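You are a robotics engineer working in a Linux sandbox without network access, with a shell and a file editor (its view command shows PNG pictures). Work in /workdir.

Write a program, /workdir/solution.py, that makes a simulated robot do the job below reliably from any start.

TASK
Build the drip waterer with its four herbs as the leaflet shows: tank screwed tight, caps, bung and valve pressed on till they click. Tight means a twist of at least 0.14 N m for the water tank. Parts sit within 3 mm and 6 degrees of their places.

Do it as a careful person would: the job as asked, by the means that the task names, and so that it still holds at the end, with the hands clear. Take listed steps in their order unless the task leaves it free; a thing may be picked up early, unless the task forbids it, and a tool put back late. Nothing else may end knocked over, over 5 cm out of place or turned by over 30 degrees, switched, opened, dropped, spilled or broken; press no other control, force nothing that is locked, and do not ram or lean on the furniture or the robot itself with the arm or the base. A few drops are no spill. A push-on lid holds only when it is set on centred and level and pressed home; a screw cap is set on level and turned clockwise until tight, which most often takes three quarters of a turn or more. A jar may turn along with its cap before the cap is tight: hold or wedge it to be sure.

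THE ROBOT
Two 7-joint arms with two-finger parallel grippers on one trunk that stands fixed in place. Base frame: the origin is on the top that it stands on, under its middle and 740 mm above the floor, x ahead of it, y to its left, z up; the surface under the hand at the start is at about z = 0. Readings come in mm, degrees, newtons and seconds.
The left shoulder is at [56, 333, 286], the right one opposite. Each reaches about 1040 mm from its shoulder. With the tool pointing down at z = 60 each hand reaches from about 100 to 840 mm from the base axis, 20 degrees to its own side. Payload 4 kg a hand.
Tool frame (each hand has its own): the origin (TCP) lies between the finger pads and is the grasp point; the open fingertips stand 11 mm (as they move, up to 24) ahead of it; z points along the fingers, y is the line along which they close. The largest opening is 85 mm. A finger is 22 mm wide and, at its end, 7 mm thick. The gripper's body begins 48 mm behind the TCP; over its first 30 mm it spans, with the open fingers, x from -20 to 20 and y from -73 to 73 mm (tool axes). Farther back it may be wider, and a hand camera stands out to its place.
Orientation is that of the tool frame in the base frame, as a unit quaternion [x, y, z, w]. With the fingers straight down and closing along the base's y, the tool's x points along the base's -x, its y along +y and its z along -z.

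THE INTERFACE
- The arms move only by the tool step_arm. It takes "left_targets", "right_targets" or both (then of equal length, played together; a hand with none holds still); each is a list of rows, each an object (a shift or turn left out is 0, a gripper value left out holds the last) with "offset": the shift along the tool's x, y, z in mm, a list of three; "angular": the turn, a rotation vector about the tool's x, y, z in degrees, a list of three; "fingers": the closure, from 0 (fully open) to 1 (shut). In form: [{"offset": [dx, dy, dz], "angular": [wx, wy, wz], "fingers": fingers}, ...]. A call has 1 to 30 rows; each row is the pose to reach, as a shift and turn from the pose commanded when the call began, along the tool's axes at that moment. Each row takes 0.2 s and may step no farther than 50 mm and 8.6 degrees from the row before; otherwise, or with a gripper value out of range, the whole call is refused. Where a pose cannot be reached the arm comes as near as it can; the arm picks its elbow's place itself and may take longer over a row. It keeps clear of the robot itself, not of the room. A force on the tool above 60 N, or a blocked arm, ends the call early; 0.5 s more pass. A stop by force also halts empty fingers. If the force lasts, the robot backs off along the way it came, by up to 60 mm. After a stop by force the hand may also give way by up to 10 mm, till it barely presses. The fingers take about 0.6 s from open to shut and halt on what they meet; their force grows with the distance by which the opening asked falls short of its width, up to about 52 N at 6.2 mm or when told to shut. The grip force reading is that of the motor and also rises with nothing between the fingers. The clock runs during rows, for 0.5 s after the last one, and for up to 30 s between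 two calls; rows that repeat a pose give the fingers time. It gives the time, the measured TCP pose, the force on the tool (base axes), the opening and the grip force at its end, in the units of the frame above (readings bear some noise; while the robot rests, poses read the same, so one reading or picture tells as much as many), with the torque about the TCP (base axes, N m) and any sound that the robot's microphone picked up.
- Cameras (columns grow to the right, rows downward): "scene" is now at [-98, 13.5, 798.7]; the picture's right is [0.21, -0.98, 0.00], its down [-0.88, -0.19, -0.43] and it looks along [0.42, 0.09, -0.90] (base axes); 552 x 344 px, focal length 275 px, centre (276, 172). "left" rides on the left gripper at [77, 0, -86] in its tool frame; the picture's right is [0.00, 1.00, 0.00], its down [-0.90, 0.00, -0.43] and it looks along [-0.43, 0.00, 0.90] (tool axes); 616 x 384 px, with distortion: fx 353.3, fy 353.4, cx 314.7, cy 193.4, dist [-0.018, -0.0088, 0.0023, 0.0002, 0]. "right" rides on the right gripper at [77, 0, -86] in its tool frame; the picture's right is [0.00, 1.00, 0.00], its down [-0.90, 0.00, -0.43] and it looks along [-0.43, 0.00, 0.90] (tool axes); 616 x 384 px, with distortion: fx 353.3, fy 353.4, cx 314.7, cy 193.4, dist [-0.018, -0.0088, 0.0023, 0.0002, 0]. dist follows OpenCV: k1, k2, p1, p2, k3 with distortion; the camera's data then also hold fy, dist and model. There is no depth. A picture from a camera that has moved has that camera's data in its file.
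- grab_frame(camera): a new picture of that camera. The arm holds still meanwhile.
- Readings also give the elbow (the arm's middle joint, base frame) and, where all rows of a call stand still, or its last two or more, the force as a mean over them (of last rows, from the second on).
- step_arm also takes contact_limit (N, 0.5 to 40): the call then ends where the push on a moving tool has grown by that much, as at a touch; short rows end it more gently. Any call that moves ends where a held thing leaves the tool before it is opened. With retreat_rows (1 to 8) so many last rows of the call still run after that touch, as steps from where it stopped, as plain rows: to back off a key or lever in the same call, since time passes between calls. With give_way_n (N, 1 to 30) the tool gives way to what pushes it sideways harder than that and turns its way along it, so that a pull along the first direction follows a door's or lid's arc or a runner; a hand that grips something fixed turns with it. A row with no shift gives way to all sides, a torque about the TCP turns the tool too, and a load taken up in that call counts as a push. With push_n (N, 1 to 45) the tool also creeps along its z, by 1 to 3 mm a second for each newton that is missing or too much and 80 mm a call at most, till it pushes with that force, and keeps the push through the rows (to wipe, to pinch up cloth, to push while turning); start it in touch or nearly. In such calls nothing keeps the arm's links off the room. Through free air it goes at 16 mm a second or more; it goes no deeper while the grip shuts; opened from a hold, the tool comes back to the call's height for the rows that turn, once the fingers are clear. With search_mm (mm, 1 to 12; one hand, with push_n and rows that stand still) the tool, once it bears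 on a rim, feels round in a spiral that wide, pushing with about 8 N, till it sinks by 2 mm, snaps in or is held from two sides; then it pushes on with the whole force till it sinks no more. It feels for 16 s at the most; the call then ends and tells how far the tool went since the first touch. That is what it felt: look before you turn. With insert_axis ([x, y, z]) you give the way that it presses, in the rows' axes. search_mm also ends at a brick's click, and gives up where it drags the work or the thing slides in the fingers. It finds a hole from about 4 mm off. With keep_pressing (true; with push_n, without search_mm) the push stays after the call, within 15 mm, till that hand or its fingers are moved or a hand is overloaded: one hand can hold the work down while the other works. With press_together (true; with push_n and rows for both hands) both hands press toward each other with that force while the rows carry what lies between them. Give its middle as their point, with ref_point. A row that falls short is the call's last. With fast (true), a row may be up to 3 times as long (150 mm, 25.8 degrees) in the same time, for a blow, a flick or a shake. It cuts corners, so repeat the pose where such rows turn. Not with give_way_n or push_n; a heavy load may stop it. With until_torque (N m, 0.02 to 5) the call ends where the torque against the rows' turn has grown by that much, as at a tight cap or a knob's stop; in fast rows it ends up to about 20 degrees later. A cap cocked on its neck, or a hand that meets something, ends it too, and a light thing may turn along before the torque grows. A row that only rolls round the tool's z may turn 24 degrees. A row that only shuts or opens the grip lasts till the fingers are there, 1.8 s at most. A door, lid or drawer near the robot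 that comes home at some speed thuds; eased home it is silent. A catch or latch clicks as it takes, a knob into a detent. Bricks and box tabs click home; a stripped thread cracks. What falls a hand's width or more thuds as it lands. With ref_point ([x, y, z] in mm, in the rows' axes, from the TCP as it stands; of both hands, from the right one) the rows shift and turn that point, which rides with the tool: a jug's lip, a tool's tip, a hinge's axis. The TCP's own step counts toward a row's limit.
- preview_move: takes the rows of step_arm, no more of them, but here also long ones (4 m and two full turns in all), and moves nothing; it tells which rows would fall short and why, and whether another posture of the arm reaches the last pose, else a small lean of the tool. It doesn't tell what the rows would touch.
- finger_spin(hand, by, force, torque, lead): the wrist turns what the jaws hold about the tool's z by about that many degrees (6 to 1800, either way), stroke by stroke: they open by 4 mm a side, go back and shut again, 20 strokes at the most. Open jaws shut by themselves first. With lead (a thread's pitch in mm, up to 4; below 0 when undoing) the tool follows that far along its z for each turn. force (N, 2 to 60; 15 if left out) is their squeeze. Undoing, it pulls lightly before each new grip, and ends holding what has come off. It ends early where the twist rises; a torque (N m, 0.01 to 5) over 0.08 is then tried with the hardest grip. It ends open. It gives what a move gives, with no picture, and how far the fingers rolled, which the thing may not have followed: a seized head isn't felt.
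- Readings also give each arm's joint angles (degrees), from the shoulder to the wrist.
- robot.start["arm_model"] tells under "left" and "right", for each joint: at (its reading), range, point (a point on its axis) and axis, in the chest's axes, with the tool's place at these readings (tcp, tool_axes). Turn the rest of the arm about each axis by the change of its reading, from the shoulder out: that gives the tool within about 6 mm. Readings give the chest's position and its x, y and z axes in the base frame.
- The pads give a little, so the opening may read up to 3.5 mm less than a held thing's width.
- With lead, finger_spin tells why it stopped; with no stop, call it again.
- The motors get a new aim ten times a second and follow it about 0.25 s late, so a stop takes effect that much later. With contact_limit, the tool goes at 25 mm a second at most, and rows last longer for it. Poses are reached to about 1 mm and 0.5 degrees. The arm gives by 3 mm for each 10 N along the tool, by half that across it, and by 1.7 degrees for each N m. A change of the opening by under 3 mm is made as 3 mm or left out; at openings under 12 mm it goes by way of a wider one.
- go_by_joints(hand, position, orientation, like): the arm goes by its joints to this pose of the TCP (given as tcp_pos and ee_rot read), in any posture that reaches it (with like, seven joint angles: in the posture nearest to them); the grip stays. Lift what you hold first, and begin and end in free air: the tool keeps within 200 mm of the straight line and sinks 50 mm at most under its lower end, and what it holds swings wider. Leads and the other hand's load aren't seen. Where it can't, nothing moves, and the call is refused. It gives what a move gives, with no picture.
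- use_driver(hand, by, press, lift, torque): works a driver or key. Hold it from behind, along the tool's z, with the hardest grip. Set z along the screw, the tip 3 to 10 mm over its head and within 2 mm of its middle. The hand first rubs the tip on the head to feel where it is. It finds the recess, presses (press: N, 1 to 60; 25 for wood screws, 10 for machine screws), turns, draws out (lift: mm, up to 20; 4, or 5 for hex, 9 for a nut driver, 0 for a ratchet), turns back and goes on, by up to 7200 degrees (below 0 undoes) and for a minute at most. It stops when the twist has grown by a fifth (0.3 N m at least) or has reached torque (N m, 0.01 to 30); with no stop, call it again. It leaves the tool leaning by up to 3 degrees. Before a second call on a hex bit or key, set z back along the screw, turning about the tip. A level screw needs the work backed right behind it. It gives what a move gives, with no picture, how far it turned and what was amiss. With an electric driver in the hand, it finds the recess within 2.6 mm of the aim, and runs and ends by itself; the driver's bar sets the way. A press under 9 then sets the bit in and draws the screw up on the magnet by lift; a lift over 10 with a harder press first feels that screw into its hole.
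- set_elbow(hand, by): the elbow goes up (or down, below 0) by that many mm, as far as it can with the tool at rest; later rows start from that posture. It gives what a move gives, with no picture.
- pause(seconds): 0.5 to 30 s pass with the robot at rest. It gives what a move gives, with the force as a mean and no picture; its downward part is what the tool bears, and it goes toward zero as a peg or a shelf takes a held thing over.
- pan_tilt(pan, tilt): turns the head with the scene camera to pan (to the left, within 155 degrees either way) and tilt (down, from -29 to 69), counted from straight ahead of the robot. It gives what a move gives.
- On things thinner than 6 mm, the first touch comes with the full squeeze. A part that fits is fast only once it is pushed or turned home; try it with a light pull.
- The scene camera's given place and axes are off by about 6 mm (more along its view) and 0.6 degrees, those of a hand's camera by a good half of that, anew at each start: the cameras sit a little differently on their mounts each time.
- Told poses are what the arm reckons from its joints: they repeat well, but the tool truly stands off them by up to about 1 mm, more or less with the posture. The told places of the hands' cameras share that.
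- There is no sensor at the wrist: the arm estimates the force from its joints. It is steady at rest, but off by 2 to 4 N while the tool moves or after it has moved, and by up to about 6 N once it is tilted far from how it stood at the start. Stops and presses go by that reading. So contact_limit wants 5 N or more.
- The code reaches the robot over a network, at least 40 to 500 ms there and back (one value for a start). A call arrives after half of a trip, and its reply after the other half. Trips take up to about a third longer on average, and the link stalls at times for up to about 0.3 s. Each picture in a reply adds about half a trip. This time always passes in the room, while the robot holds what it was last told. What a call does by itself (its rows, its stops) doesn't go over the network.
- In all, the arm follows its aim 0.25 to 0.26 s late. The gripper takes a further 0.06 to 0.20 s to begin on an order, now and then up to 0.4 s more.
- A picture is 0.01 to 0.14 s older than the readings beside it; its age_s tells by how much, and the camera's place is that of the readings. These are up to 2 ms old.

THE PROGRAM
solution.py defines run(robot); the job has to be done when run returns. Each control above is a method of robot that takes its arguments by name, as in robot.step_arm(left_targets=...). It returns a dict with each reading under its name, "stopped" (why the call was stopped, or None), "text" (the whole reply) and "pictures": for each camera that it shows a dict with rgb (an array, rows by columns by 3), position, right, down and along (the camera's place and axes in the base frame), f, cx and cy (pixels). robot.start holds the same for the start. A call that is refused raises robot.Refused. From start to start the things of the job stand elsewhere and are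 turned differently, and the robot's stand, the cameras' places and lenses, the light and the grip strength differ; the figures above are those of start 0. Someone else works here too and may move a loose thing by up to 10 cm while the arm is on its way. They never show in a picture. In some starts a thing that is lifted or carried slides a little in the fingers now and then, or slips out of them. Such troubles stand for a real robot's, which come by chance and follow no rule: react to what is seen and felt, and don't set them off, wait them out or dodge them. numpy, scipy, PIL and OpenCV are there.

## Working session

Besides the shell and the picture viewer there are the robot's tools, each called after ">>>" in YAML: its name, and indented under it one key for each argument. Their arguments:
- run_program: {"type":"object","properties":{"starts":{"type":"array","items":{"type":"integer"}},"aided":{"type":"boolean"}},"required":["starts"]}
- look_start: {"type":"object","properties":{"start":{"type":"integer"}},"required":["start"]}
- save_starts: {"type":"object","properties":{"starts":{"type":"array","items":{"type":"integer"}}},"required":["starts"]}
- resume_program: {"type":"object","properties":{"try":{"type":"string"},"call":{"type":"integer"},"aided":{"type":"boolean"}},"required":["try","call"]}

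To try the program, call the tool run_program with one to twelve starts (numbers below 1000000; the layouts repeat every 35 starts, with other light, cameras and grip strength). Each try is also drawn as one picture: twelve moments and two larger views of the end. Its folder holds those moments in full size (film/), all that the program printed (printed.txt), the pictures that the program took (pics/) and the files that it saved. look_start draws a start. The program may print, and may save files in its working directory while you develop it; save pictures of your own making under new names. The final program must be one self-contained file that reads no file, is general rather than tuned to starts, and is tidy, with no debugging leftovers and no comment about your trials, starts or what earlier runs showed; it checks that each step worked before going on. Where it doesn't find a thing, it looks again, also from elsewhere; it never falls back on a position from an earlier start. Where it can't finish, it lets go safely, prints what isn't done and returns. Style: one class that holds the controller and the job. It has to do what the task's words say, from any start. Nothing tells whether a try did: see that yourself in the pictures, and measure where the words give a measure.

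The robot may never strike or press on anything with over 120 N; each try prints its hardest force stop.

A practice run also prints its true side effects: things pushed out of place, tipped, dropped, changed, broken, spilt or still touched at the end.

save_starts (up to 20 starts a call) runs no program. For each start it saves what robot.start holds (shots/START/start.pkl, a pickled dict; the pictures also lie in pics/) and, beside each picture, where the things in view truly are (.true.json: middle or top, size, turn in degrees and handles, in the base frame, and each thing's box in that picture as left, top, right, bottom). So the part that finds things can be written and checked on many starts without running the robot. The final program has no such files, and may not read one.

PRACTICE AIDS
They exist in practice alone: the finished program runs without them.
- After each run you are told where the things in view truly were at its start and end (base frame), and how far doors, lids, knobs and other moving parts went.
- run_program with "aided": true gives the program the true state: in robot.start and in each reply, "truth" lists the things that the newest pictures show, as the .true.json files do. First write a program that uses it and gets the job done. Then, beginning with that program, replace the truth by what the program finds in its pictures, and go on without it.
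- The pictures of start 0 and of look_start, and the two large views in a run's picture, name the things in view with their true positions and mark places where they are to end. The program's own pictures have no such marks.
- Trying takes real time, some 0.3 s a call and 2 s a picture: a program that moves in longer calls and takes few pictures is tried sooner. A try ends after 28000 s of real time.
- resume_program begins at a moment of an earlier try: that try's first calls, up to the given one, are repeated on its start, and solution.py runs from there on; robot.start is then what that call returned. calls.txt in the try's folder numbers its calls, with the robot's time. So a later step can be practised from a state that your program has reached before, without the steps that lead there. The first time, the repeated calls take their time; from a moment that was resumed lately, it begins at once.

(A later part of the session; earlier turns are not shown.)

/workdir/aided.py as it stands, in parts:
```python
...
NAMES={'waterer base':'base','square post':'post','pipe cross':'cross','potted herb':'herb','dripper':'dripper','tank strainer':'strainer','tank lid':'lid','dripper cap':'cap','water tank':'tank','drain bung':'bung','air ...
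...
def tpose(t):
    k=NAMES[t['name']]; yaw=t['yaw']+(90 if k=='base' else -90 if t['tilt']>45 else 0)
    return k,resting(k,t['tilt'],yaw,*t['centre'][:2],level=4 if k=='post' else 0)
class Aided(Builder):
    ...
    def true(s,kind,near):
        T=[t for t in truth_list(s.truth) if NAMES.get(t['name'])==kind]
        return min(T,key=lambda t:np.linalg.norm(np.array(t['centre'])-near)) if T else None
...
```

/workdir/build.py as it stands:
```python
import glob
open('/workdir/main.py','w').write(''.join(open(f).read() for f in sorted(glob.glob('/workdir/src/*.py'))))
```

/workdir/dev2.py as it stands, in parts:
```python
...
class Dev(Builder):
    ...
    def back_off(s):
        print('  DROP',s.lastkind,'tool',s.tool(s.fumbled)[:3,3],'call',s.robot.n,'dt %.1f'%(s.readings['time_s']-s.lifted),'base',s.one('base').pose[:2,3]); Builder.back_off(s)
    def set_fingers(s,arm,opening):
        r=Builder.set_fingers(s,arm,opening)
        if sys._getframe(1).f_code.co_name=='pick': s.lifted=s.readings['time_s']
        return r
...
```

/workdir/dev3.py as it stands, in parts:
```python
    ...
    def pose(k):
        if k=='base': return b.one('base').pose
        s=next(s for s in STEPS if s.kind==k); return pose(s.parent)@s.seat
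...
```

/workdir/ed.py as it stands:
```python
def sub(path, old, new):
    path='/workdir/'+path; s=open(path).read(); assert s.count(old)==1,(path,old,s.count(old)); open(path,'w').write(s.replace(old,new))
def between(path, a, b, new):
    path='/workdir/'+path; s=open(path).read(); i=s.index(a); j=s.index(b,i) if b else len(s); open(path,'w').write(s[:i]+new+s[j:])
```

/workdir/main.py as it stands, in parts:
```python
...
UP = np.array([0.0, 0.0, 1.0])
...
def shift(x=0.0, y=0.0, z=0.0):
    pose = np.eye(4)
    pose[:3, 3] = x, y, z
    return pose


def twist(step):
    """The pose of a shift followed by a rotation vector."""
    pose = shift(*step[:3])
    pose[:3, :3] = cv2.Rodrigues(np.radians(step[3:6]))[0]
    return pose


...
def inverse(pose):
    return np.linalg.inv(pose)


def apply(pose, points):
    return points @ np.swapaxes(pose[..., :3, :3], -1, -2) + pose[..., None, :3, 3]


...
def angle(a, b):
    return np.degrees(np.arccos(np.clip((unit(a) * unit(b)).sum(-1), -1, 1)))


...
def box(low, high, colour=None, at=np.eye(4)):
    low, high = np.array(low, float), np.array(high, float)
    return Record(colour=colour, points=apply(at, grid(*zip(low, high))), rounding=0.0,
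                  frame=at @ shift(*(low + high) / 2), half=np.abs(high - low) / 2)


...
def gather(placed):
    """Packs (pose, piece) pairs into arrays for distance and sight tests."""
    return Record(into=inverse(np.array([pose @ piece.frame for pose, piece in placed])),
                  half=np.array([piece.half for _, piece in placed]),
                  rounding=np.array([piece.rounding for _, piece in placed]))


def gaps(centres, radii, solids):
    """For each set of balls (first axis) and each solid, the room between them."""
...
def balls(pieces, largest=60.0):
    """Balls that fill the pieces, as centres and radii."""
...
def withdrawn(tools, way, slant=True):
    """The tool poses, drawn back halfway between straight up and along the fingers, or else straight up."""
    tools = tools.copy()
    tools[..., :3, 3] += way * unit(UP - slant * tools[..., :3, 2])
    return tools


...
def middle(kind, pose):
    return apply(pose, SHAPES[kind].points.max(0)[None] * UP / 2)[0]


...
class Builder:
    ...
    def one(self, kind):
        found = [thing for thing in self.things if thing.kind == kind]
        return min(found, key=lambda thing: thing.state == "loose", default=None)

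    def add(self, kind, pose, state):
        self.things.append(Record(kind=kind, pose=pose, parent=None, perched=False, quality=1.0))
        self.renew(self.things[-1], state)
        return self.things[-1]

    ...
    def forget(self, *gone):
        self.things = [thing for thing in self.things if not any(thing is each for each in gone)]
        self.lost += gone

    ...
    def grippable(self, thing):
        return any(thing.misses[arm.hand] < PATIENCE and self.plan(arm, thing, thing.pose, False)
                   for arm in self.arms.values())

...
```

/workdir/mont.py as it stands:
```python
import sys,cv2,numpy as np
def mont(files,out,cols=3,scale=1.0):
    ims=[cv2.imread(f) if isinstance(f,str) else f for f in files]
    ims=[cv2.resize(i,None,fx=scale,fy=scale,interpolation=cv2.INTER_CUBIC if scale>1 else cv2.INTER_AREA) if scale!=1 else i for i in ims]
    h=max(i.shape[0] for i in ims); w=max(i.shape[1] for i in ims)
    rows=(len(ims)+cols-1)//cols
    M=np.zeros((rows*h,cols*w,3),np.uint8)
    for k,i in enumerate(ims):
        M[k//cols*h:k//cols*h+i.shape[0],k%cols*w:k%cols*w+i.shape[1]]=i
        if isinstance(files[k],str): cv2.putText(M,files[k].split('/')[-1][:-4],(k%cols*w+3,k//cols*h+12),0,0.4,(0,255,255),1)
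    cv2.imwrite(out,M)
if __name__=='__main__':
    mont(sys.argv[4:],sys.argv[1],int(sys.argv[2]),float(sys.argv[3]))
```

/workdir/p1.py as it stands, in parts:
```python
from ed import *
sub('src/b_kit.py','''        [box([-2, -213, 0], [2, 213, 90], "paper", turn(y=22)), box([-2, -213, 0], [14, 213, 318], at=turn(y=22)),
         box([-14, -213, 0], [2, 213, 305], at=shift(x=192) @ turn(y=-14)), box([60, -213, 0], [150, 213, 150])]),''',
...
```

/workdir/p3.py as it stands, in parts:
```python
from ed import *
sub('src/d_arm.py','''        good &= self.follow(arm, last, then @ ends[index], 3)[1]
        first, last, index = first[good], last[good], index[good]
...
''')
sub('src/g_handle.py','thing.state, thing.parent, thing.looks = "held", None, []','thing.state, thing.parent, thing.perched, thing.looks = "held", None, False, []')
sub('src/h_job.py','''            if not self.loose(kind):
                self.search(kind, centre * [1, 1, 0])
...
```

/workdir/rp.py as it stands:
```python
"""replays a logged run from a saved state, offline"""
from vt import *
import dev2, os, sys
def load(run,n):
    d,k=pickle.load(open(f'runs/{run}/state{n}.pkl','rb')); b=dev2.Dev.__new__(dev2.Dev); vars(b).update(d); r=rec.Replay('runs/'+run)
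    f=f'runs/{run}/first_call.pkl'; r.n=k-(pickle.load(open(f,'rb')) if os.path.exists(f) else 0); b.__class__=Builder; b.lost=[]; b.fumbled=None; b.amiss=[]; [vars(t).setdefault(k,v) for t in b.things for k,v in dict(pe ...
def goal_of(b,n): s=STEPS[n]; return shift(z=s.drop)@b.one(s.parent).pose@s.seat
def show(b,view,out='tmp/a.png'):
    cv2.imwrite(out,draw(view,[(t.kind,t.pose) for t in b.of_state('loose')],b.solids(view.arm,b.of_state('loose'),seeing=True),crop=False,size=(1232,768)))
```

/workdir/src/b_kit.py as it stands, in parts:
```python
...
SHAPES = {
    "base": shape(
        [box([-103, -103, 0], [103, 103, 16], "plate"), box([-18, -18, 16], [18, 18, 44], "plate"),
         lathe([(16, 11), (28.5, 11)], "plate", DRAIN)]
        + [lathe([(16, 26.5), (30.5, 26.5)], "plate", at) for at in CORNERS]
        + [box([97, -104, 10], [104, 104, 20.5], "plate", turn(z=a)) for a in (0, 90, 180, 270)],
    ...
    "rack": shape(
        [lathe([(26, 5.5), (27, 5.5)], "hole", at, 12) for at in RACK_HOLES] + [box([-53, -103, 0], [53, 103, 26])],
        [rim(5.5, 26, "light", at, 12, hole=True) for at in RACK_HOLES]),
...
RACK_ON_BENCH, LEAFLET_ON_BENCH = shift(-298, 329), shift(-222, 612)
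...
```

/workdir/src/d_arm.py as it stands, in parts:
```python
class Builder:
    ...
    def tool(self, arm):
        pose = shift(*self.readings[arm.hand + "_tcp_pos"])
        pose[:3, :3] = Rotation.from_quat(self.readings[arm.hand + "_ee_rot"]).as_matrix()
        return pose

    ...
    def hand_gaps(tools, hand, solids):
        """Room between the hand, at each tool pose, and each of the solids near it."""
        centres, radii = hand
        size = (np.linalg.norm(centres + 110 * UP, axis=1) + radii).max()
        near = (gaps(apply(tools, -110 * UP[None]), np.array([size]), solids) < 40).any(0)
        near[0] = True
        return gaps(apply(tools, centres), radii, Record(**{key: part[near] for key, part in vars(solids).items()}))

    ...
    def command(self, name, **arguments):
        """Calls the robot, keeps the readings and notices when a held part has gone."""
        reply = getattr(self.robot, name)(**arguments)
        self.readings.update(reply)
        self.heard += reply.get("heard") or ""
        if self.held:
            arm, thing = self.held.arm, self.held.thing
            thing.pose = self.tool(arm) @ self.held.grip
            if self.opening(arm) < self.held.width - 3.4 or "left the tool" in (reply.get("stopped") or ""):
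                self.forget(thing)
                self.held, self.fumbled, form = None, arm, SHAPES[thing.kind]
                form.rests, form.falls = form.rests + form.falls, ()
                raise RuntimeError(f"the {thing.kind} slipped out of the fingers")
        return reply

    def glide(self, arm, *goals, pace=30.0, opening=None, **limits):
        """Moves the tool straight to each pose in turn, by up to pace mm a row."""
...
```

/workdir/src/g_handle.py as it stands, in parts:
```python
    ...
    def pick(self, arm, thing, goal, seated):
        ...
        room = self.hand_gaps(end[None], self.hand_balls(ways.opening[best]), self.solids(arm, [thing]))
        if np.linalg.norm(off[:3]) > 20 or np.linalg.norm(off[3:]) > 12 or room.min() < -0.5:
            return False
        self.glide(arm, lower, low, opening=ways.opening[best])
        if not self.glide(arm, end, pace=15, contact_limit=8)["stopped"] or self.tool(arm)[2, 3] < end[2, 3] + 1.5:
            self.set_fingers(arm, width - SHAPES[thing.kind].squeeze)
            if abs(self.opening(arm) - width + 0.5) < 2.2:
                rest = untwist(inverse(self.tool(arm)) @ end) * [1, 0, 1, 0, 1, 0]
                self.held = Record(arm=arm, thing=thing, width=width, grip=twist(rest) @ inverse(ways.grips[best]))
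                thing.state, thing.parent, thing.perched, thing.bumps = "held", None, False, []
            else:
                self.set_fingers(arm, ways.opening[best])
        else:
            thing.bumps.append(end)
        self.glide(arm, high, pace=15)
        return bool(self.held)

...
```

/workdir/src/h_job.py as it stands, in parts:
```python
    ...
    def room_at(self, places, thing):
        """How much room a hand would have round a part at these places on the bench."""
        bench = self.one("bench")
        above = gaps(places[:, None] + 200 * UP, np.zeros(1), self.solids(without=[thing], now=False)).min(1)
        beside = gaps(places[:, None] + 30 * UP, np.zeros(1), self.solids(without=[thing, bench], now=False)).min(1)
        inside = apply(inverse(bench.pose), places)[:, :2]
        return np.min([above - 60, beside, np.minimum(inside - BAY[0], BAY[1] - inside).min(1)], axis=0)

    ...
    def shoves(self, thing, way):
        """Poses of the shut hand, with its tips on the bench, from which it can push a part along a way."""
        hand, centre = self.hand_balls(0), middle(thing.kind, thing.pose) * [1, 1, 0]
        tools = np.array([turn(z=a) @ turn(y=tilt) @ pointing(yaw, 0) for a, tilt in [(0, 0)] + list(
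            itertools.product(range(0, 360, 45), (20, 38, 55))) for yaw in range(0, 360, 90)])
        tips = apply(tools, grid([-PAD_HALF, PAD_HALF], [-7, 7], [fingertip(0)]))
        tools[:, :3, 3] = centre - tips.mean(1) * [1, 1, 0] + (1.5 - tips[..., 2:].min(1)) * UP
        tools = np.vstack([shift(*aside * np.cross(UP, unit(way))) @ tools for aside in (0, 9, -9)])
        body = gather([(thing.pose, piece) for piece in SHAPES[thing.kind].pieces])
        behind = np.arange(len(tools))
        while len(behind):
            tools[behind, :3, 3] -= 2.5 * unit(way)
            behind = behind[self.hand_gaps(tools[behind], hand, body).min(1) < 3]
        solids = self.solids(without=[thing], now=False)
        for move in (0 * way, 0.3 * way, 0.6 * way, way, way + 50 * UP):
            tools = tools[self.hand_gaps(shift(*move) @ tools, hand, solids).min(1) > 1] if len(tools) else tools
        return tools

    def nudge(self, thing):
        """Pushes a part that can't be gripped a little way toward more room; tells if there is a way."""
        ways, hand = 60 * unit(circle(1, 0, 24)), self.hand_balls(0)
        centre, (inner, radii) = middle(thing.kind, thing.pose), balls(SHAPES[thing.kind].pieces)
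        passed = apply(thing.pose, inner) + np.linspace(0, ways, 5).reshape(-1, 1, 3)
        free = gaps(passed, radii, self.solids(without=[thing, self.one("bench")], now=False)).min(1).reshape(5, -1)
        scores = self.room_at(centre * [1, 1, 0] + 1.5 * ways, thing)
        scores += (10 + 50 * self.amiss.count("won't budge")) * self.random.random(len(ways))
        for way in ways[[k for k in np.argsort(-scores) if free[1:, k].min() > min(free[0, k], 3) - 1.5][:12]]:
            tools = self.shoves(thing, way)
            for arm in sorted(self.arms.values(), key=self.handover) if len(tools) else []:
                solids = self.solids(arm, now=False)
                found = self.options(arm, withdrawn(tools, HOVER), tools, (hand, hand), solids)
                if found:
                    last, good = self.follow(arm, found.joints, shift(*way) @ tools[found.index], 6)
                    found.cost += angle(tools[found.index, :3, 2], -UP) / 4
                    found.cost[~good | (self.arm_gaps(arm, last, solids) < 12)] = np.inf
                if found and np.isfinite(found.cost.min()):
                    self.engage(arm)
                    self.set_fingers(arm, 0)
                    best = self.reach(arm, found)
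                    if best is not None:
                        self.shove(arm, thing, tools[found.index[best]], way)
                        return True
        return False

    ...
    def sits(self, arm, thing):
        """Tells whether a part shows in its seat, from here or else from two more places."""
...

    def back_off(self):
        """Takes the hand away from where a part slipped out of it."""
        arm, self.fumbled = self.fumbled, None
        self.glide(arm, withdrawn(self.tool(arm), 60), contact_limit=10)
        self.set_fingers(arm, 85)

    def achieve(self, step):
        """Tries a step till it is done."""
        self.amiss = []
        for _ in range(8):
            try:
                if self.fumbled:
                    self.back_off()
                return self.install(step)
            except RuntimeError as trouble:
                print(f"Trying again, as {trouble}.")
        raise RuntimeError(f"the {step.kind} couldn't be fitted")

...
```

View /workdir/tmp/a.png

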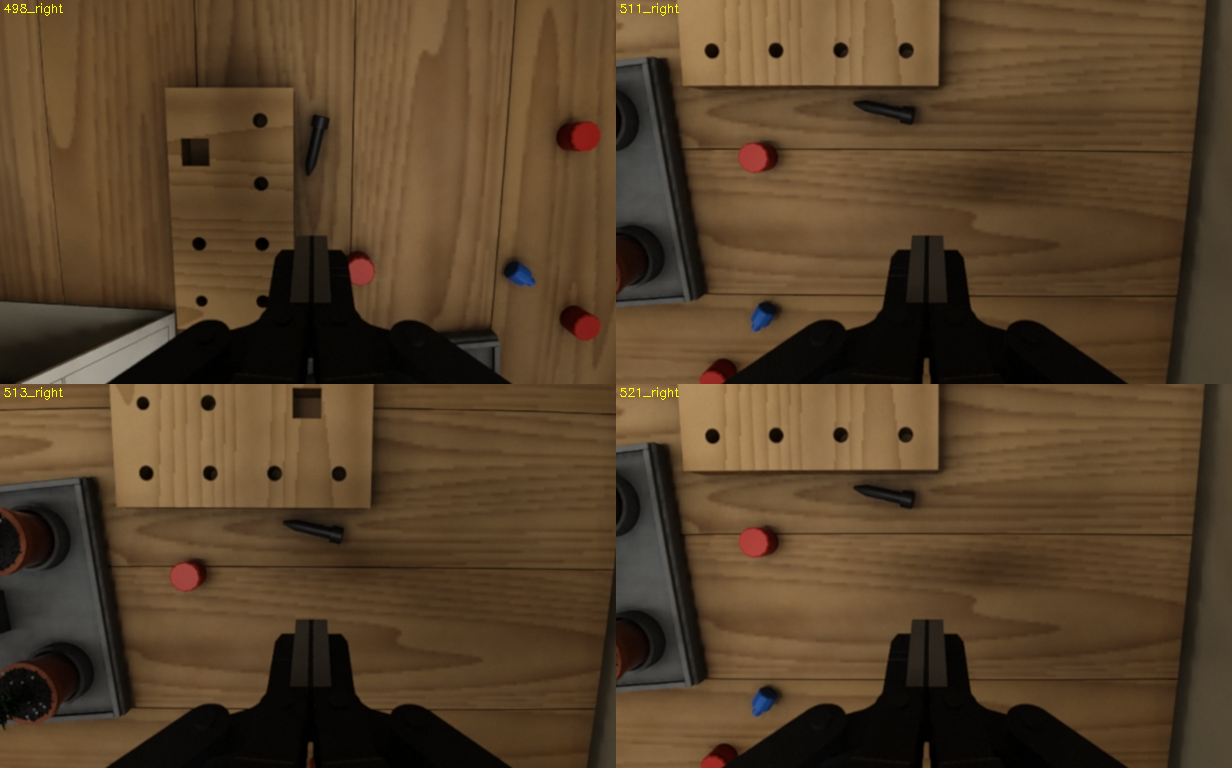

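```bash
cd /workdir; python3 - <<'E'
import glob,re,os,collections
L=collections.defaultdict(list)
for f in sorted(glob.glob('runs/*/state7.pkl')):
    r=f.split('/')[1]; n=int(r.split('start')[1]); L[n%35].append(r.replace('_start','/'))
for k in range(35): print(k,L[k][-4:])
E
grep -h "pick.*dripper" -A3 runs/0[23]*_start{8,43,78}/log.txt 2>/dev/null | grep "pick" | cut -c1-120 | head -30; git log 2>/dev/null | head -3; grep -n '"rack": shape' -A3 tmp/final_040.py
```

```text
0 ['018/0', '021/0', '047/0']
1 ['031/1', '047/1']
2 ['018/2', '021/2', '035/37', '047/2']
3 ['047/3']
4 ['047/4']
5 ['018/5', '047/5']
6 ['035/41']
7 []
8 []
9 ['035/44']
10 ['035/10']
11 ['038/81']
12 []
13 ['035/13']
14 ['031/14']
15 ['035/15']
16 ['038/86']
17 ['038/87']
18 []
19 ['031/19']
20 []
21 ['035/21']
22 []
23 ['038/93']
24 ['038/94']
25 ['038/95']
26 []
27 ['038/97']
28 ['038/98']
29 []
30 ['038/65']
31 []
32 []
33 ['038/68']
34 ['038/69']
  pick right dripper [ 544.9 -773.7    6.2] seated
   picked True o 14.5 tilt 11
  pick right dripper [ 613.  -746.2    6.2] seated
  pick right dripper [ 606.1 -757.     6.2] seated
   picked True o 14.8 tilt 4
  pick right dripper [ 367.7 -760.9    6.2] seated
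   picked True o 15.1 tilt 16
  pick right dripper [  91.1 -500.5    6.2] ('to', array([  21.6, -687.5,    4.3]), array([1. , 0. , 0.1]))
   picked True o 14.5 tilt 19
  pick right dripper [  20.6 -699.7    6.2] seated
   picked True o 15.1 tilt 41
274:    "rack": shape(
275-        [lathe([(26, 5.5), (27, 5.5)], "hole", at, 12) for at in RACK_HOLES] + [box([-49, -97, 0], [49, 97, 26])],
276-        [rim(5.5, 26, "light", at, 12, hole=True) for at in RACK_HOLES]),
277-    "leaflet": shape(
```

```bash
cd /workdir; cat > t95.py <<'E'
import json,numpy as np,cv2
np.set_printoptions(precision=1,suppress=True)
P='runs/048_start113/pics/'
def back(n,pts,z):
    d=json.load(open(P+f'{n}_right.json')); K=np.array([[d['f'],0,d['cx']],[0,d['fy'],d['cy']],[0,0,1]])
    u=cv2.undistortPoints(np.array(pts,float)[:,None],K,np.array(d['dist']))[:,0]
    r=u[:,:1]*d['right']+u[:,1:]*d['down']+d['along']; return d['position']+r*((z-d['position'][2])/r[:,2:])
print(back(513,[(146,89),(210,89),(274,89),(339,89),(117,123),(371,123),(307,19)],26))
print(back(498,[(165,88),(293,88),(293,200),(170,200),(260,120),(261,184),(262,244),(199,244),(195,152)],26))
print(back(513,[(284,140),(342,151)],6))
E
python3 t95.py; grep -n "def open_pixels" -A22 src/c_see.py
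```

```text
[[ 408.5 -629.9   26. ]
 [ 408.3 -679.7   26. ]
 [ 408.3 -729.1   26. ]
 [ 408.5 -779.1   26. ]
 [ 382.6 -605.5   26. ]
 [ 382.9 -804.4   26. ]
 [ 459.9 -754.4   26. ]]
[[ 484.5 -803.7   26. ]
 [ 385.4 -803.5   26. ]
 [ 385.9 -716.1   26. ]
 [ 485.  -715.9   26. ]
 [ 411.3 -779.2   26. ]
 [ 411.3 -729.    26. ]
 [ 411.4 -679.7   26. ]
 [ 463.1 -679.5   26. ]
 [ 463.1 -754.4   26. ]]
[[ 369.6 -734.8    6. ]
 [ 360.6 -783.7    6. ]]
157:def open_pixels(view, solids, bench=None):
158-    """Which pixels look at the bench top with no solid between; with the bench's pose, at this kit's bay."""
159-    rows, columns = view.rgb.shape[:2]
160-    spots = ground(view, grid(range(2, rows, 4), range(2, columns, 4))[:, ::-1], 2.0)
161-    free = ~hidden(view.camera[:3, 3], spots, solids, pad=2.0)
162-    if bench is not None:
163-        spots = apply(inverse(bench), spots)[:, :2]
164-        free &= np.all((spots > BAY[0] - 10) & (spots < BAY[1] + 10), 1)
165-    return cv2.resize(cv2.erode(np.uint8(free).reshape(rows // 4, -1), np.ones((3, 3))), (columns, rows)) > 0
166-
167-
168-def from_above(view, image, xs, ys, z):
169-    """An image laid on the level z; what the picture doesn't show is 0."""
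170-    pixels = project(view, grid(xs, ys, [z]))
171-    return sample(image, pixels.reshape(len(xs), len(ys), 2)) * framed(view, pixels, 1).reshape(len(xs), len(ys))
172-
173-
174-def evidence(view, valid, plate=False):
175-    """For each colour, how much every pixel speaks for it (1) or against it (-1); 0 where it isn't valid.
176-
177-    plate: the pixels at which the ground is the grey base instead of wood.
178-    """
179-    warmth, tint = np.moveaxis(view.logs @ np.float32([[0.55, 0.83], [0.28, -1.38], [-0.83, 0.55]]), 2, 0)
```

```bash
cd /workdir; ls *.pkl tmp/*.pkl 2>/dev/null | head -30; python3 - <<'E'
import glob,collections
L=collections.defaultdict(list)
for f in sorted(glob.glob('runs/*/state0.pkl')):
    r=f.split('/')[1]; n=int(r.split('start')[1]); L[n%35].append(r.replace('_start','/'))
print({k:L[k][-1:] for k in range(35)})
E
grep -l "range(35)" t*.py
```

```text
tmp/b12.pkl
tmp/bench.pkl
tmp/col.pkl
tmp/hard11_10.pkl
tmp/hard12_0.pkl
tmp/hard12_10.pkl
tmp/hard13_10.pkl
tmp/hard14_10.pkl
tmp/hard14_15.pkl
tmp/hard14_9.pkl
tmp/hard16_14.pkl
tmp/hard19_15.pkl
tmp/hard19_18.pkl
tmp/hard21_10.pkl
tmp/hard21_9.pkl
tmp/hard29_11.pkl
tmp/hard29_9.pkl
tmp/hard8_10.pkl
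tmp/hard8_9.pkl
tmp/held.pkl
tmp/held2.pkl
tmp/held3.pkl
tmp/hyp.pkl
tmp/joints.pkl
tmp/leaf.pkl
tmp/s0.pkl
tmp/s1.pkl
tmp/s2.pkl
tmp/s3.pkl
tmp/sl0.pkl
{0: ['047/0'], 1: ['047/1'], 2: ['047/2'], 3: ['047/3'], 4: ['047/4'], 5: ['047/5'], 6: ['035/41'], 7: [], 8: [], 9: ['035/44'], 10: ['035/10'], 11: ['038/81'], 12: ['031/12'], 13: ['035/13'], 14: ['031/14'], 15: ['035/15'], 16: ['039/86'], 17: ['038/87'], 18: ['035/18'], 19: ['031/19'], 20: [], 21: ['035/21'], 22: ['035/22'], 23: ['039/93'], 24: ['038/94'], 25: ['038/95'], 26: ['038/96'], 27: ['038/97'], 28: ['038/98'], 29: [], 30: ['039/65'], 31: [], 32: ['046/102'], 33: ['038/68'], 34: ['038/69']}
t3.py
t_room.py
tr.py
```

```bash
cd /workdir; grep -l "hard" t*.py; cat vt.py | head -40; f=$(grep -l "tmp/hard" t*.py | head -1); cat $f; cat sim.py 2>/dev/null | head -80
```

```text
t39.py
t40.py
t41.py
t42.py
t43.py
from main import *
import main, pickle, lib0
from mont import mont
np.set_printoptions(precision=2,suppress=True,linewidth=200)
def mkview(p,mount=np.eye(4),gain=None):
    cam=np.eye(4); cam[:3,:3]=Rotation.from_matrix(np.c_[p['right'],p['down'],p['along']]).as_matrix(); cam[:3,3]=p['position']
    rgb=cv2.GaussianBlur(p['rgb'].astype(np.float32),(0,0),0.6)
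    return Record(camera=cam@mount,told=cam,rgb=rgb,logs=np.log(rgb+8),focal=np.array([p['f'],p.get('fy',p['f'])]),centre=np.array([p['cx'],p['cy']]),distortion=np.array(p.get('dist',np.zeros(5)),float))
def handsolids(v,w): 
    tool=v.told@inverse(CAMERA); return gather([(tool,f) for f in fingers(w)])
def draw(v,items,solids,crop=True,size=(600,440),pad=14):
    U=[];N=[]
    for kind,pose in items:
        P,n,c=outline(v,kind,pose,solids)
        if len(P): U.append(project(v,apply(pose,P))); N.append(n)
    if not U: U=[np.array([[0,0],[615,383.]])]; N=[np.zeros((2,2))]
    U=np.vstack(U); N=np.vstack(N); H,W=v.rgb.shape[:2]
    lo=np.clip(U.min(0)-pad,0,[W-16,H-14]).astype(int); hi=np.clip(U.max(0)+pad,lo+10,[W,H]).astype(int)
    if not crop: lo=np.array([0,0]); hi=np.array([W,H])
    sc=min(size[0]/(hi-lo)[0],size[1]/(hi-lo)[1])
    im=cv2.resize(np.ascontiguousarray(v.rgb[lo[1]:hi[1],lo[0]:hi[0],::-1]),None,fx=sc,fy=sc,interpolation=cv2.INTER_CUBIC); im=(255*(im.clip(0,255)/255.)**0.65).astype('uint8')
    for u,n in zip(U,N):
        a=(u-lo+0.5)*sc-0.5; cv2.line(im,tuple(a.round().astype(int).tolist()),tuple((a+n*(3 if crop else 0)).round().astype(int).tolist()),(255,255,0),1)
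    return im
import rec
def fits(d,keep=lambda r:True):
    st,L=rec.read(d); out=[]
    with open(d+'/fits.pkl','rb') as f:
        while True:
            try: r=pickle.load(f)
            except EOFError: return out
            if not keep(r): continue
            r.view=mkview(L[r.n-1][2]['pictures'][r.hand]); r.view.camera=r.camera; r.run=d; out.append(r)
def label(im,t): cv2.putText(im,t,(3,14),0,0.45,(0,255,255),1); return im
import off, sys, pickle
from main import *
for n in map(int,sys.argv[1:]):
    b=off.make(n); k=[0]
    def install(st,b=b,n=n):
        try: return Builder.install(b,st)
        except RuntimeError as e:
            d={a:v for a,v in vars(b).items() if a not in('robot','install')}; d['readings']={a:v for a,v in b.readings.items() if a!='pictures'}
            i=next(j for j,x in enumerate(STEPS) if x is st); pickle.dump((d,i),open(f'tmp/hard{n}_{i}.pkl','wb')); print(n,i,e,flush=True)
            if b.held: b.forget(b.held.thing); b.held=None
            else: b.forget(b.loose(st.kind)[0])
            b.add(st.kind,b.one(st.parent).pose@st.seat,'seated'); return True
    b.install=install; b.build(STEPS)
```

```bash
cd /workdir; cat off.py; ls -t t*.py | head -5; grep -l "import off" *.py
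```

```text
"""offline planner test with perfect perception"""
from main import *
import main, json, glob, time, sys
from mock import Mock
from aided import NAMES, tpose
class M(Mock):
    pass
class Off(Builder):
    def setup(s,n):
        s.log=[]
        for f in sorted(glob.glob(f'/workdir/shots/{n%35}/pics/*.true.json'))[::-1]:
            for t in json.load(open(f))['things']:
                if t['name'] not in NAMES: continue
                k,p=tpose(t)
                if not any(x.kind==k and np.linalg.norm(x.pose[:3,3]-p[:3,3])<5 for x in s.things): s.add(k,p,'fixed' if k=='base' else 'loose')
        post=s.one('post').pose[:3,3]*[1,1,0]
        s.add('bench',shift(*post+[272,-282,0]),'fixed'); s.one('post').parent=s.add('rack',shift(*post+[-26.5,47,0]),'fixed'); pose=shift(*post+[50,330,0])
        from vt import mkview
        v=mkview(s.robot.start['pictures']['scene']); maps=evidence(v,open_pixels(v,s.solids(without=s.things,seeing=True)))
        for room,turns in((110,range(-9,10,3)),(15,np.arange(-2,2.1,.5))): f=match(v,maps,'leaflet',[pose@turn(z=a) for a in turns],room,size=160); pose=f.pose
        s.add('leaflet',pose,'fixed'); s.log.append('leaf %s %.2f'%((pose[:2,3]-post[:2]).round(),f.quality))
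        rng=np.random.default_rng(n); P=np.array([t.pose[:3,3] for t in s.of_state('loose')])
        for k,f in SHAPES.items():
            while len(s.loose(k))<f.count:
                c=s.bay_cells(15); room=gaps(c[:,None]+10*UP,np.zeros(1),s.solids(without=[s.one('bench')],now=False)).min(1)
                c=c[(room>f.size+12)&(cdist(c,P).min(1)<130)&(c[:,0]<post[0]+130)&(c[:,0]>60)&(c[:,1]>post[1]-200)&(c[:,1]<post[1]+700)]; x,y,_=c[rng.integers(len(c))]
                s.add(k,resting(k,f.rests[0],rng.uniform(0,360),x,y),'loose').fake=True
        for a in s.arms.values(): s.robot.width=0; s.glide(a,shift(z=max(0,370-s.tool(a)[2,3]))@s.tool(a),opening=85)
    def picture(s,arm=None): return Record(arm=arm)
    def confirm(s,v,t): s.robot.width=0; return True
    def set_fingers(s,arm,o):
        who=sys._getframe(1); s.robot.width=who.f_locals['width'] if who.f_code.co_name=='pick' and o<who.f_locals['width'] else 0
        return Builder.set_fingers(s,arm,o)
    def measure_held(s,v): pass
    def locate(s,v,t): return t.pose
    def sits(s,a,t): return True
    def note(s,t): pass
    def press(s,a,f,t): s.heard='snap'
    def screw(s,a): pass
    def put_down(s,g): s.log.append('relay '+s.held.thing.kind); return Builder.put_down(s,g)
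    def spot(s,v): pass
    def search(s,k,c): raise RuntimeError('lost '+k)
    def shove(s,arm,t,st,way): s.log.append(f'nudge {t.kind} {arm.hand} {middle(t.kind,t.pose)[:2].round()} by {way[:2].round()} tool {st[:3,2].round(1)}'); s.robot.width=0; return Builder.shove(s,arm,t,st,way)
    def install(s,st):
        s.cur=st
        try: return Builder.install(s,st)
        except RuntimeError as e:
            s.log.append(f'!{e} '+str([(middle(t.kind,t.pose)[:2].round().tolist(),hasattr(t,"fake")) for t in s.loose(st.kind)])); 
            if s.stop: raise KeyError
            if s.held: s.forget(s.held.thing); s.held=None
            s.add(st.kind,s.one(st.parent).pose@st.seat,'seated'); return True
def make(n,stop=False):
    m=M(n%35); b=Off(m); m.bind(b); b.setup(n); b.stop=stop; return b
if __name__=='__main__':
    for n in map(int,sys.argv[1:]):
        t=time.process_time(); b=make(n); ok=b.work(STEPS); print(n,ok,'sim %.0f cpu %.0f'%(b.robot.t,time.process_time()-t),b.log,flush=True)
t95.py
t94.py
t93.py
t92.py
t91.py
hard.py
t38.py
t39.py
```

```bash
cd /workdir; python3 - <<'E'
from ed import *
sub('src/b_kit.py','box([-53, -103, 0], [53, 103, 26])','box([-50, -100, 0], [50, 100, 26])')
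E
python3 build.py; cat > t96.py <<'E'
from rp import *
import json,glob
from aided import NAMES,tpose
b=load('047_start0',0)
for n in range(35):
    T=[]
    for f in sorted(glob.glob(f'shots/{n}/pics/*.true.json'))[::-1]:
        for t in json.load(open(f))['things']:
            if t['name'] in NAMES:
                k,p=tpose(t)
                if not any(x[0]==k and np.linalg.norm(x[1][:3,3]-p[:3,3])<5 for x in T): T.append((k,p))
    post=[p for k,p in T if k=='post'][0][:3,3]*[1,1,0]
    out=[]
    for k,p in T:
        if k in('post','base'): continue
        inner,r=balls(SHAPES[k].pieces)
        if gaps(apply(p,inner)[None],r,gather([(shift(*post+[-25,50,0]),SHAPES['rack'].pieces[-1])])).min()>30: continue
        res=''
        for dx,dy in ((0,0),(2,0),(-2,0),(0,2),(0,-2)):
            b.things=[]; b.add('bench',shift(*post+[272,-282,0]),'fixed'); b.add('rack',shift(*post+[-25+dx,50+dy,0]),'fixed')
            b.add('leaflet',b.one('bench').pose@LEAFLET_ON_BENCH,'fixed'); b.add('base',[q for j,q in T if j=='base'][0],'fixed')
            t=b.add(k,p,'loose'); res+='.' if b.grippable(t) else 'X'
        out.append((k,middle(k,p)[:2].round().tolist(),res))
    print(n,len(T),[o for o in out if 'X' in o[2]],len(out),flush=True)
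E
OMP_NUM_THREADS=1 timeout 550 python3 t96.py
```

```text
0 16 [] 2
1 16 [] 1
2 16 [] 1
3 16 [] 0
4 16 [] 1
5 16 [] 1
6 16 [] 0
7 16 [] 1
8 16 [] 1
9 16 [] 3
10 16 [] 2
11 16 [] 1
12 16 [('dripper', [496.0, -222.0], 'XXXXX')] 4
13 16 [] 1
14 16 [] 0
15 16 [] 0
16 16 [] 1
17 16 [] 0
18 16 [] 1
19 16 [] 0
20 16 [] 0
21 16 [] 2
22 16 [] 2
23 16 [] 1
24 16 [] 1
25 16 [] 1
26 16 [] 0
27 16 [] 0
28 16 [] 1
29 16 [] 1
30 16 [] 0
31 16 [] 2
32 16 [('dripper', [463.0, -36.0], 'XXXX.')] 2
33 16 [] 1
34 16 [] 0
```

```bash
cd /workdir; R=runs/048_start115; grep -n "" $R/calls.txt | awk -F'[: ]' '{printf "%s:%s ", $2, substr($5,1,4)}' | cut -c300-1150; echo; ls $R/pics | grep png | tr '\n' ' ' | sed 's/.png//g' | cut -c1-2000; ls $R/film
```

```text
o_b 40:grab 41:go_b 42:grab 43:go_b 44:go_b 45:go_b 46:grab 47:go_b 48:go_b 49:go_b 50:go_b 51:go_b 52:go_b 53:go_b 54:grab 55:go_b 56:go_b 57:go_b 58:go_b 59:grab 60:go_b 61:go_b 62:go_b 63:go_b 64:go_b 65:grab 66:go_b 67:grab 68:step 69:step 70:step 71:step 72:step 73:go_b 74:step 75:grab 76:go_b 77:go_b 78:grab 79:step 80:go_b 81:go_b 82:step 83:step 84:step 85:step 86:go_b 87:grab 88:go_b 89:go_b 90:step 91:grab 92:step 93:step 94:step 95:step 96:go_b 97:go_b 98:go_b 99:go_b 100:grab 101:step 102:go_b 103:go_b 104:go_b 105:grab 106:go_b 107:grab 108:go_b 109:go_b 110:grab 111:go_b 112:go_b 113:grab 114:step 115:step 116:step 117:step 118:step 119:step 120:step 121:step 122:step 123:grab 124:go_b 125:go_b 126:go_b 127:go_b 128:go_b 129:go_b 130:go_b 131:go_b 132:step 133:grab 134:step 135:step 136:step 137:step 138:go_b 139:go_b 140:go_

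000_left 000_right 000_scene 002_scene 004_scene 020_right 022_right 028_right 033_right 037_right 042_right 049_right 051_right 056_right 066_right 072_right 080_right 083_right 093_right 097_right 109_right 114_right 125_right 131_right 133_right 137_right 140_right 151_right 163_right 177_right 183_right 192_right 202_right 207_right 213_right 222_right 227_right 232_right 243_right 249_right 255_right 265_right 270_right 276_right 284_right 290_right 295_right 307_right 312_right 318_right 331_right 336_right 343_right 354_right 359_right 369_right 385_right 390_right 394_right 402_right 411_right 416_right 426_right 435_right 442_right 452_right 461_right 466_right 475_right 479_right 488_right 493_right 497_right 505_right 512_right 521_right 528_right 533_right 540_right 549_right 554_right 559_right 568_right 574_right 579_right 588_right 601_right 614_right 620_right 632_right 
00_0s.png
01_28s.png
02_79s.png
03_126s.png
04_180s.png
05_281s.png
06_390s.png
07_601s.png
08_705s.png
09_825s.png
10_1064s.png
11_1187s.png
```

View /workdir/runs/048_start115/film.png

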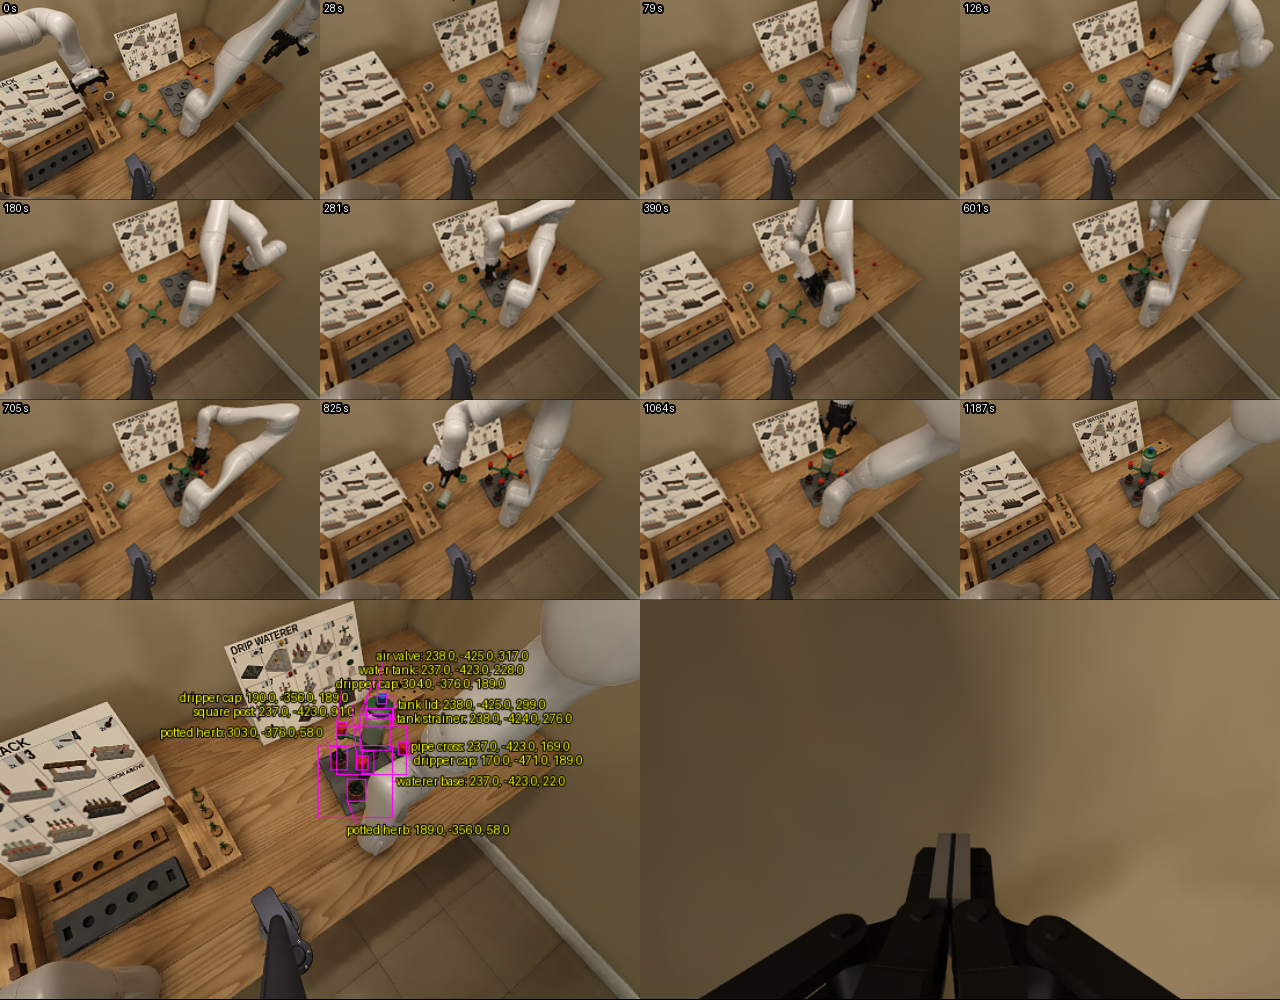

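```bash
cd /workdir; R=runs/048_start115; tail -75 $R/calls.txt | awk '{printf "%s:%s(%s) ", $1, substr($4,1,4),$2}'; P=$R/pics; python3 mont.py tmp/a.png 3 0.8 $P/125_right.png $P/131_right.png $P/140_right.png $P/579_right.png $P/588_right.png $P/601_right.png $P/614_right.png $P/620_right.png $P/632_right.png
```

```text
512:go_b(1057.2) 513:grab(1057.3) 514:step(1059.3) 515:step(1060.9) 516:step(1062.4) 517:step(1064.1) 518:grab(1064.3) 519:go_b(1068.2) 520:go_b(1071.1) 521:go_b(1074.0) 522:step(1075.6) 523:grab(1075.8) 524:step(1078.9) 525:step(1082.5) 526:step(1084.0) 527:step(1086.1) 528:go_b(1088.4) 529:go_b(1090.6) 530:go_b(1092.9) 531:go_b(1094.2) 532:grab(1094.4) 533:step(1095.9) 534:step(1097.5) 535:step(1099.4) 536:step(1101.3) 537:step(1103.2) 538:step(1105.0) 539:step(1106.9) 540:step(1108.8) 541:step(1110.7) 542:step(1112.6) 543:step(1114.3) 544:step(1116.2) 545:grab(1116.4) 546:step(1117.8) 547:step(1119.7) 548:step(1121.5) 549:step(1123.4) 550:step(1125.3) 551:step(1127.2) 552:step(1129.1) 553:step(1131.0) 554:step(1132.7) 555:go_b(1136.4) 556:step(1138.1) 557:grab(1138.3) 558:step(1140.0) 559:step(1143.7) 560:step(1145.2) 561:step(1147.2) 562:go_b(1148.7) 563:grab(1148.9) 564:step(1150.6) 565:step(1152.4) 566:step(1154.3) 567:step(1156.2) 568:step(1158.1) 569:step(1160.0) 570:step(1161.9) 571:step(1163.8) 572:step(1165.7) 573:step(1167.4) 574:step(1169.0) 575:grab(1169.2) 576:step(1170.8) 577:step(1172.8) 578:step(1174.7) 579:step(1176.5) 580:step(1178.4) 581:step(1180.1) 582:go_b(1181.7) 583:go_b(1183.0) 584:go_b(1184.4) 585:go_b(1185.7) 586:go_b(1187.1) 
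```

View /workdir/tmp/a.png

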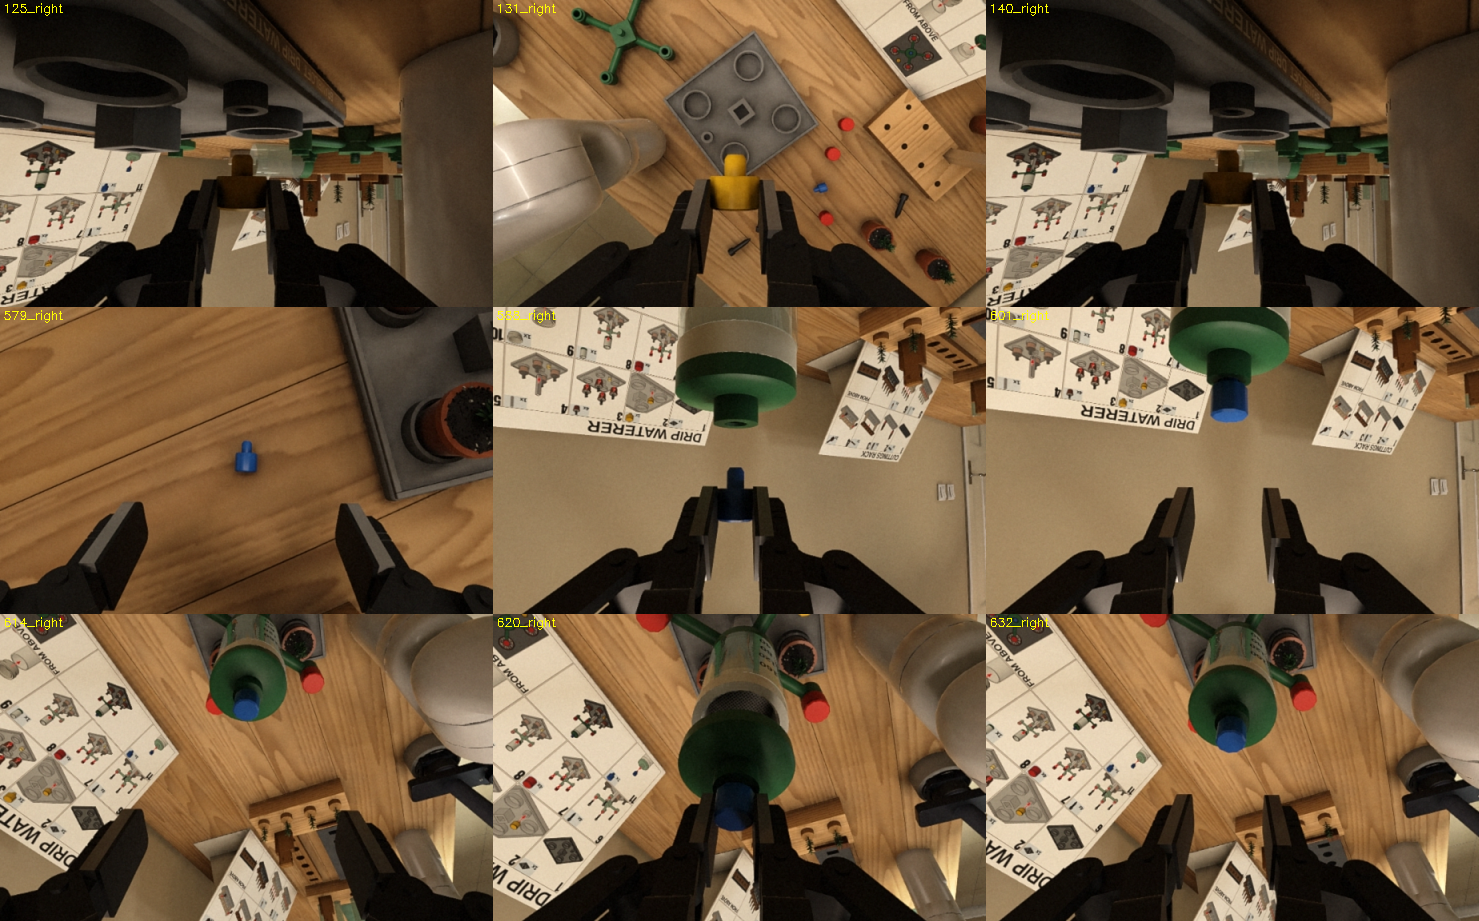

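```bash
cd /workdir; python3 - <<'E'
from ed import *
sub('src/h_job.py','''        solids = self.solids(without=[thing], now=False)
        for move in (0 * way''','''        bites = [self.hand_gaps(shift(*way * share) @ tools, hand, body).min(1) for share in (0.2, 0.3, 0.4)]
        tools, solids = tools[np.min(bites, axis=0) < -3.4], self.solids(without=[thing], now=False)
        for move in (0 * way''')
sub('src/h_job.py','''                    found.cost += angle(tools[found.index, :3, 2], -UP) / 4
''','''                    found.cost += (angle(tools[:, :3, 2], -UP) / 4 + whim * self.random.random(len(tools)))[found.index]
''')
sub('src/h_job.py','''        scores = self.room_at(centre * [1, 1, 0] + 1.5 * ways, thing)
        scores += (10 + 50 * self.amiss.count("won't budge")) * self.random.random(len(ways))
''','''        whim = 30 * self.amiss.count("won't budge")
        scores = self.room_at(centre * [1, 1, 0] + 1.5 * ways, thing) + (10 + whim) * self.random.random(len(ways))
''')
sub('src/g_handle.py','''                self.held = Record(arm=arm, thing=thing, width=width, grip=twist(rest) @ inverse(ways.grips[best]))
''','''                self.held = Record(arm=arm, thing=thing, width=width, grip=twist(rest) @ inverse(ways.grips[best]),
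                                   origin=(thing.pose, thing.parent))
''')
sub('src/d_arm.py','self.held, self.fumbled, form = None, arm, SHAPES[thing.kind]','self.held, self.fumbled, form = None, self.held, SHAPES[thing.kind]')
between('src/h_job.py','    def back_off(self):','    def achieve','''    def back_off(self):
        """Takes the hand away from where a part slipped out; one that was drawn from a hole may be back in it."""
        arm, thing, (pose, parent) = self.fumbled.arm, self.fumbled.thing, self.fumbled.origin
        self.fumbled = None
        self.glide(arm, withdrawn(self.tool(arm), 60), contact_limit=10)
        self.set_fingers(arm, 85)
        if parent:
            thing = self.add(thing.kind, pose, "loose")
            thing.parent = parent
            if not self.sits(arm, thing):
                self.forget(thing)

''')
sub('dev2.py',"s.tool(s.fumbled)[:3,3]","s.tool(s.fumbled.arm)[:3,3]")
E
python3 build.py; grep -h "== 18" -A22 runs/047_start{2,3}/log.txt | cut -c1-190
```

```text
== 18 valve call 1075 t 2519.0 cpu 419
  confirm 1079 True valve [ 360.8 -257.1    8.7] 90 [ 0.5 -0.9] ([361.0, -259.0, 9.0], 90)
  nudge valve left [ 361. -257.] by [-48. -37.] tool [ 0.  -0.3 -0.9]
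  [1087] <genexpr> valve sup 0.12 n 26 ch [ 1.9  1.2  0.   0.   0.  -0.5] at [ 324.5 -284.6    8.7] err [-22.5   9.4  -0.3] (-102.0, 90)
  confirm 1087 False valve [ 322.6 -285.8    8.7] 90 [ 0.5 -0.9] ([347.0, -294.0, 9.0], 90)
  pick right valve [ 346.9 -291.9    8.7] seated
  confirm 1104 True valve [ 346.6 -292.8    8.7] 90 [ 1.  -0.2] ([347.0, -294.0, 9.0], 90)
   picked True o 17.6 tilt 30
  [1114] fit_held valve sup 1.00 n 39 ch [-0.3  0.2  0.3 -0.  -0.5  0. ] at [308.   50.6 347.8] err [-1.   0.6 -0.2] (91.0, 1)
  [1114] held valve slide [-0.2  0.2  0.3 -0.  -0.5  0. ] err [-1.   0.6 -0.2] 1
  [1114] locate lid sup 0.89 n 76 ch [-1.   0.5 -0.3  0.5  0.4  0. ] at [307.8  50.7 299.2] err [-1.2  1.7  0.2] (-72.0, 0)
   [1116] stopped in row 6 (right hand): the force on the tool changed by as much as was asked; the commanded pose now lies on the row's line, as far along as the tool got
    left 6.9 | t 2610.3 right [318.4, 34.0, 341.1] F [-0.3, -0.7, 2.2] M [-0.19, 0.04, -0.34] o 17.6
    pushed, left 3.9 | t 2612.5 right [318.4, 33.4, 337.8] F [-0.9, -1.4, 11.5] M [0.33, 0.11, -0.4] o 17.6
    pressed 20 | t 2616.7 right [318.4, 34.0, 336.0] F [0.0, -1.0, 20.1] M [0.2, 0.14, -0.19] o 17.6
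    pressed 27 | t 2618.8 right [318.6, 33.6, 334.5] F [-0.6, -1.3, 26.5] M [0.05, -0.01, -0.27] o 17.6
    pressed 34 | t 2620.9 right [318.6, 33.8, 334.2] F [-0.4, -1.6, 34.6] M [0.13, 0.1, -0.24] o 17.6
    pressed 40 | t 2623.0 right [319.3, 34.4, 333.7] F [0.6, -2.3, 39.4] M [0.3, 0.08, -0.23] o 17.6
    pressed 45 | t 2625.1 right [319.0, 34.1, 333.4] F [0.4, -3.1, 45.9] M [0.67, 0.18, -0.4] o 17.6
    eased | t 2627.3 right [318.8, 33.7, 334.9] F [0.8, -1.6, 6.4] M [-0.04, -0.38, -0.33] o 17.6
  [1127] sits valve sup 1.00 n 47 ch [ 0.  -0.5  1.   1.  -0.4  0. ] at [307.8  50.1 318.5] err [-1.2  0.1  0.5] (90.0, 2)
   [1129] stopped in row 6 (right hand): the force on the tool changed by as much as was asked; the commanded pose now lies on the row's line, as far along as the tool got
   [1131] heard: snap
```

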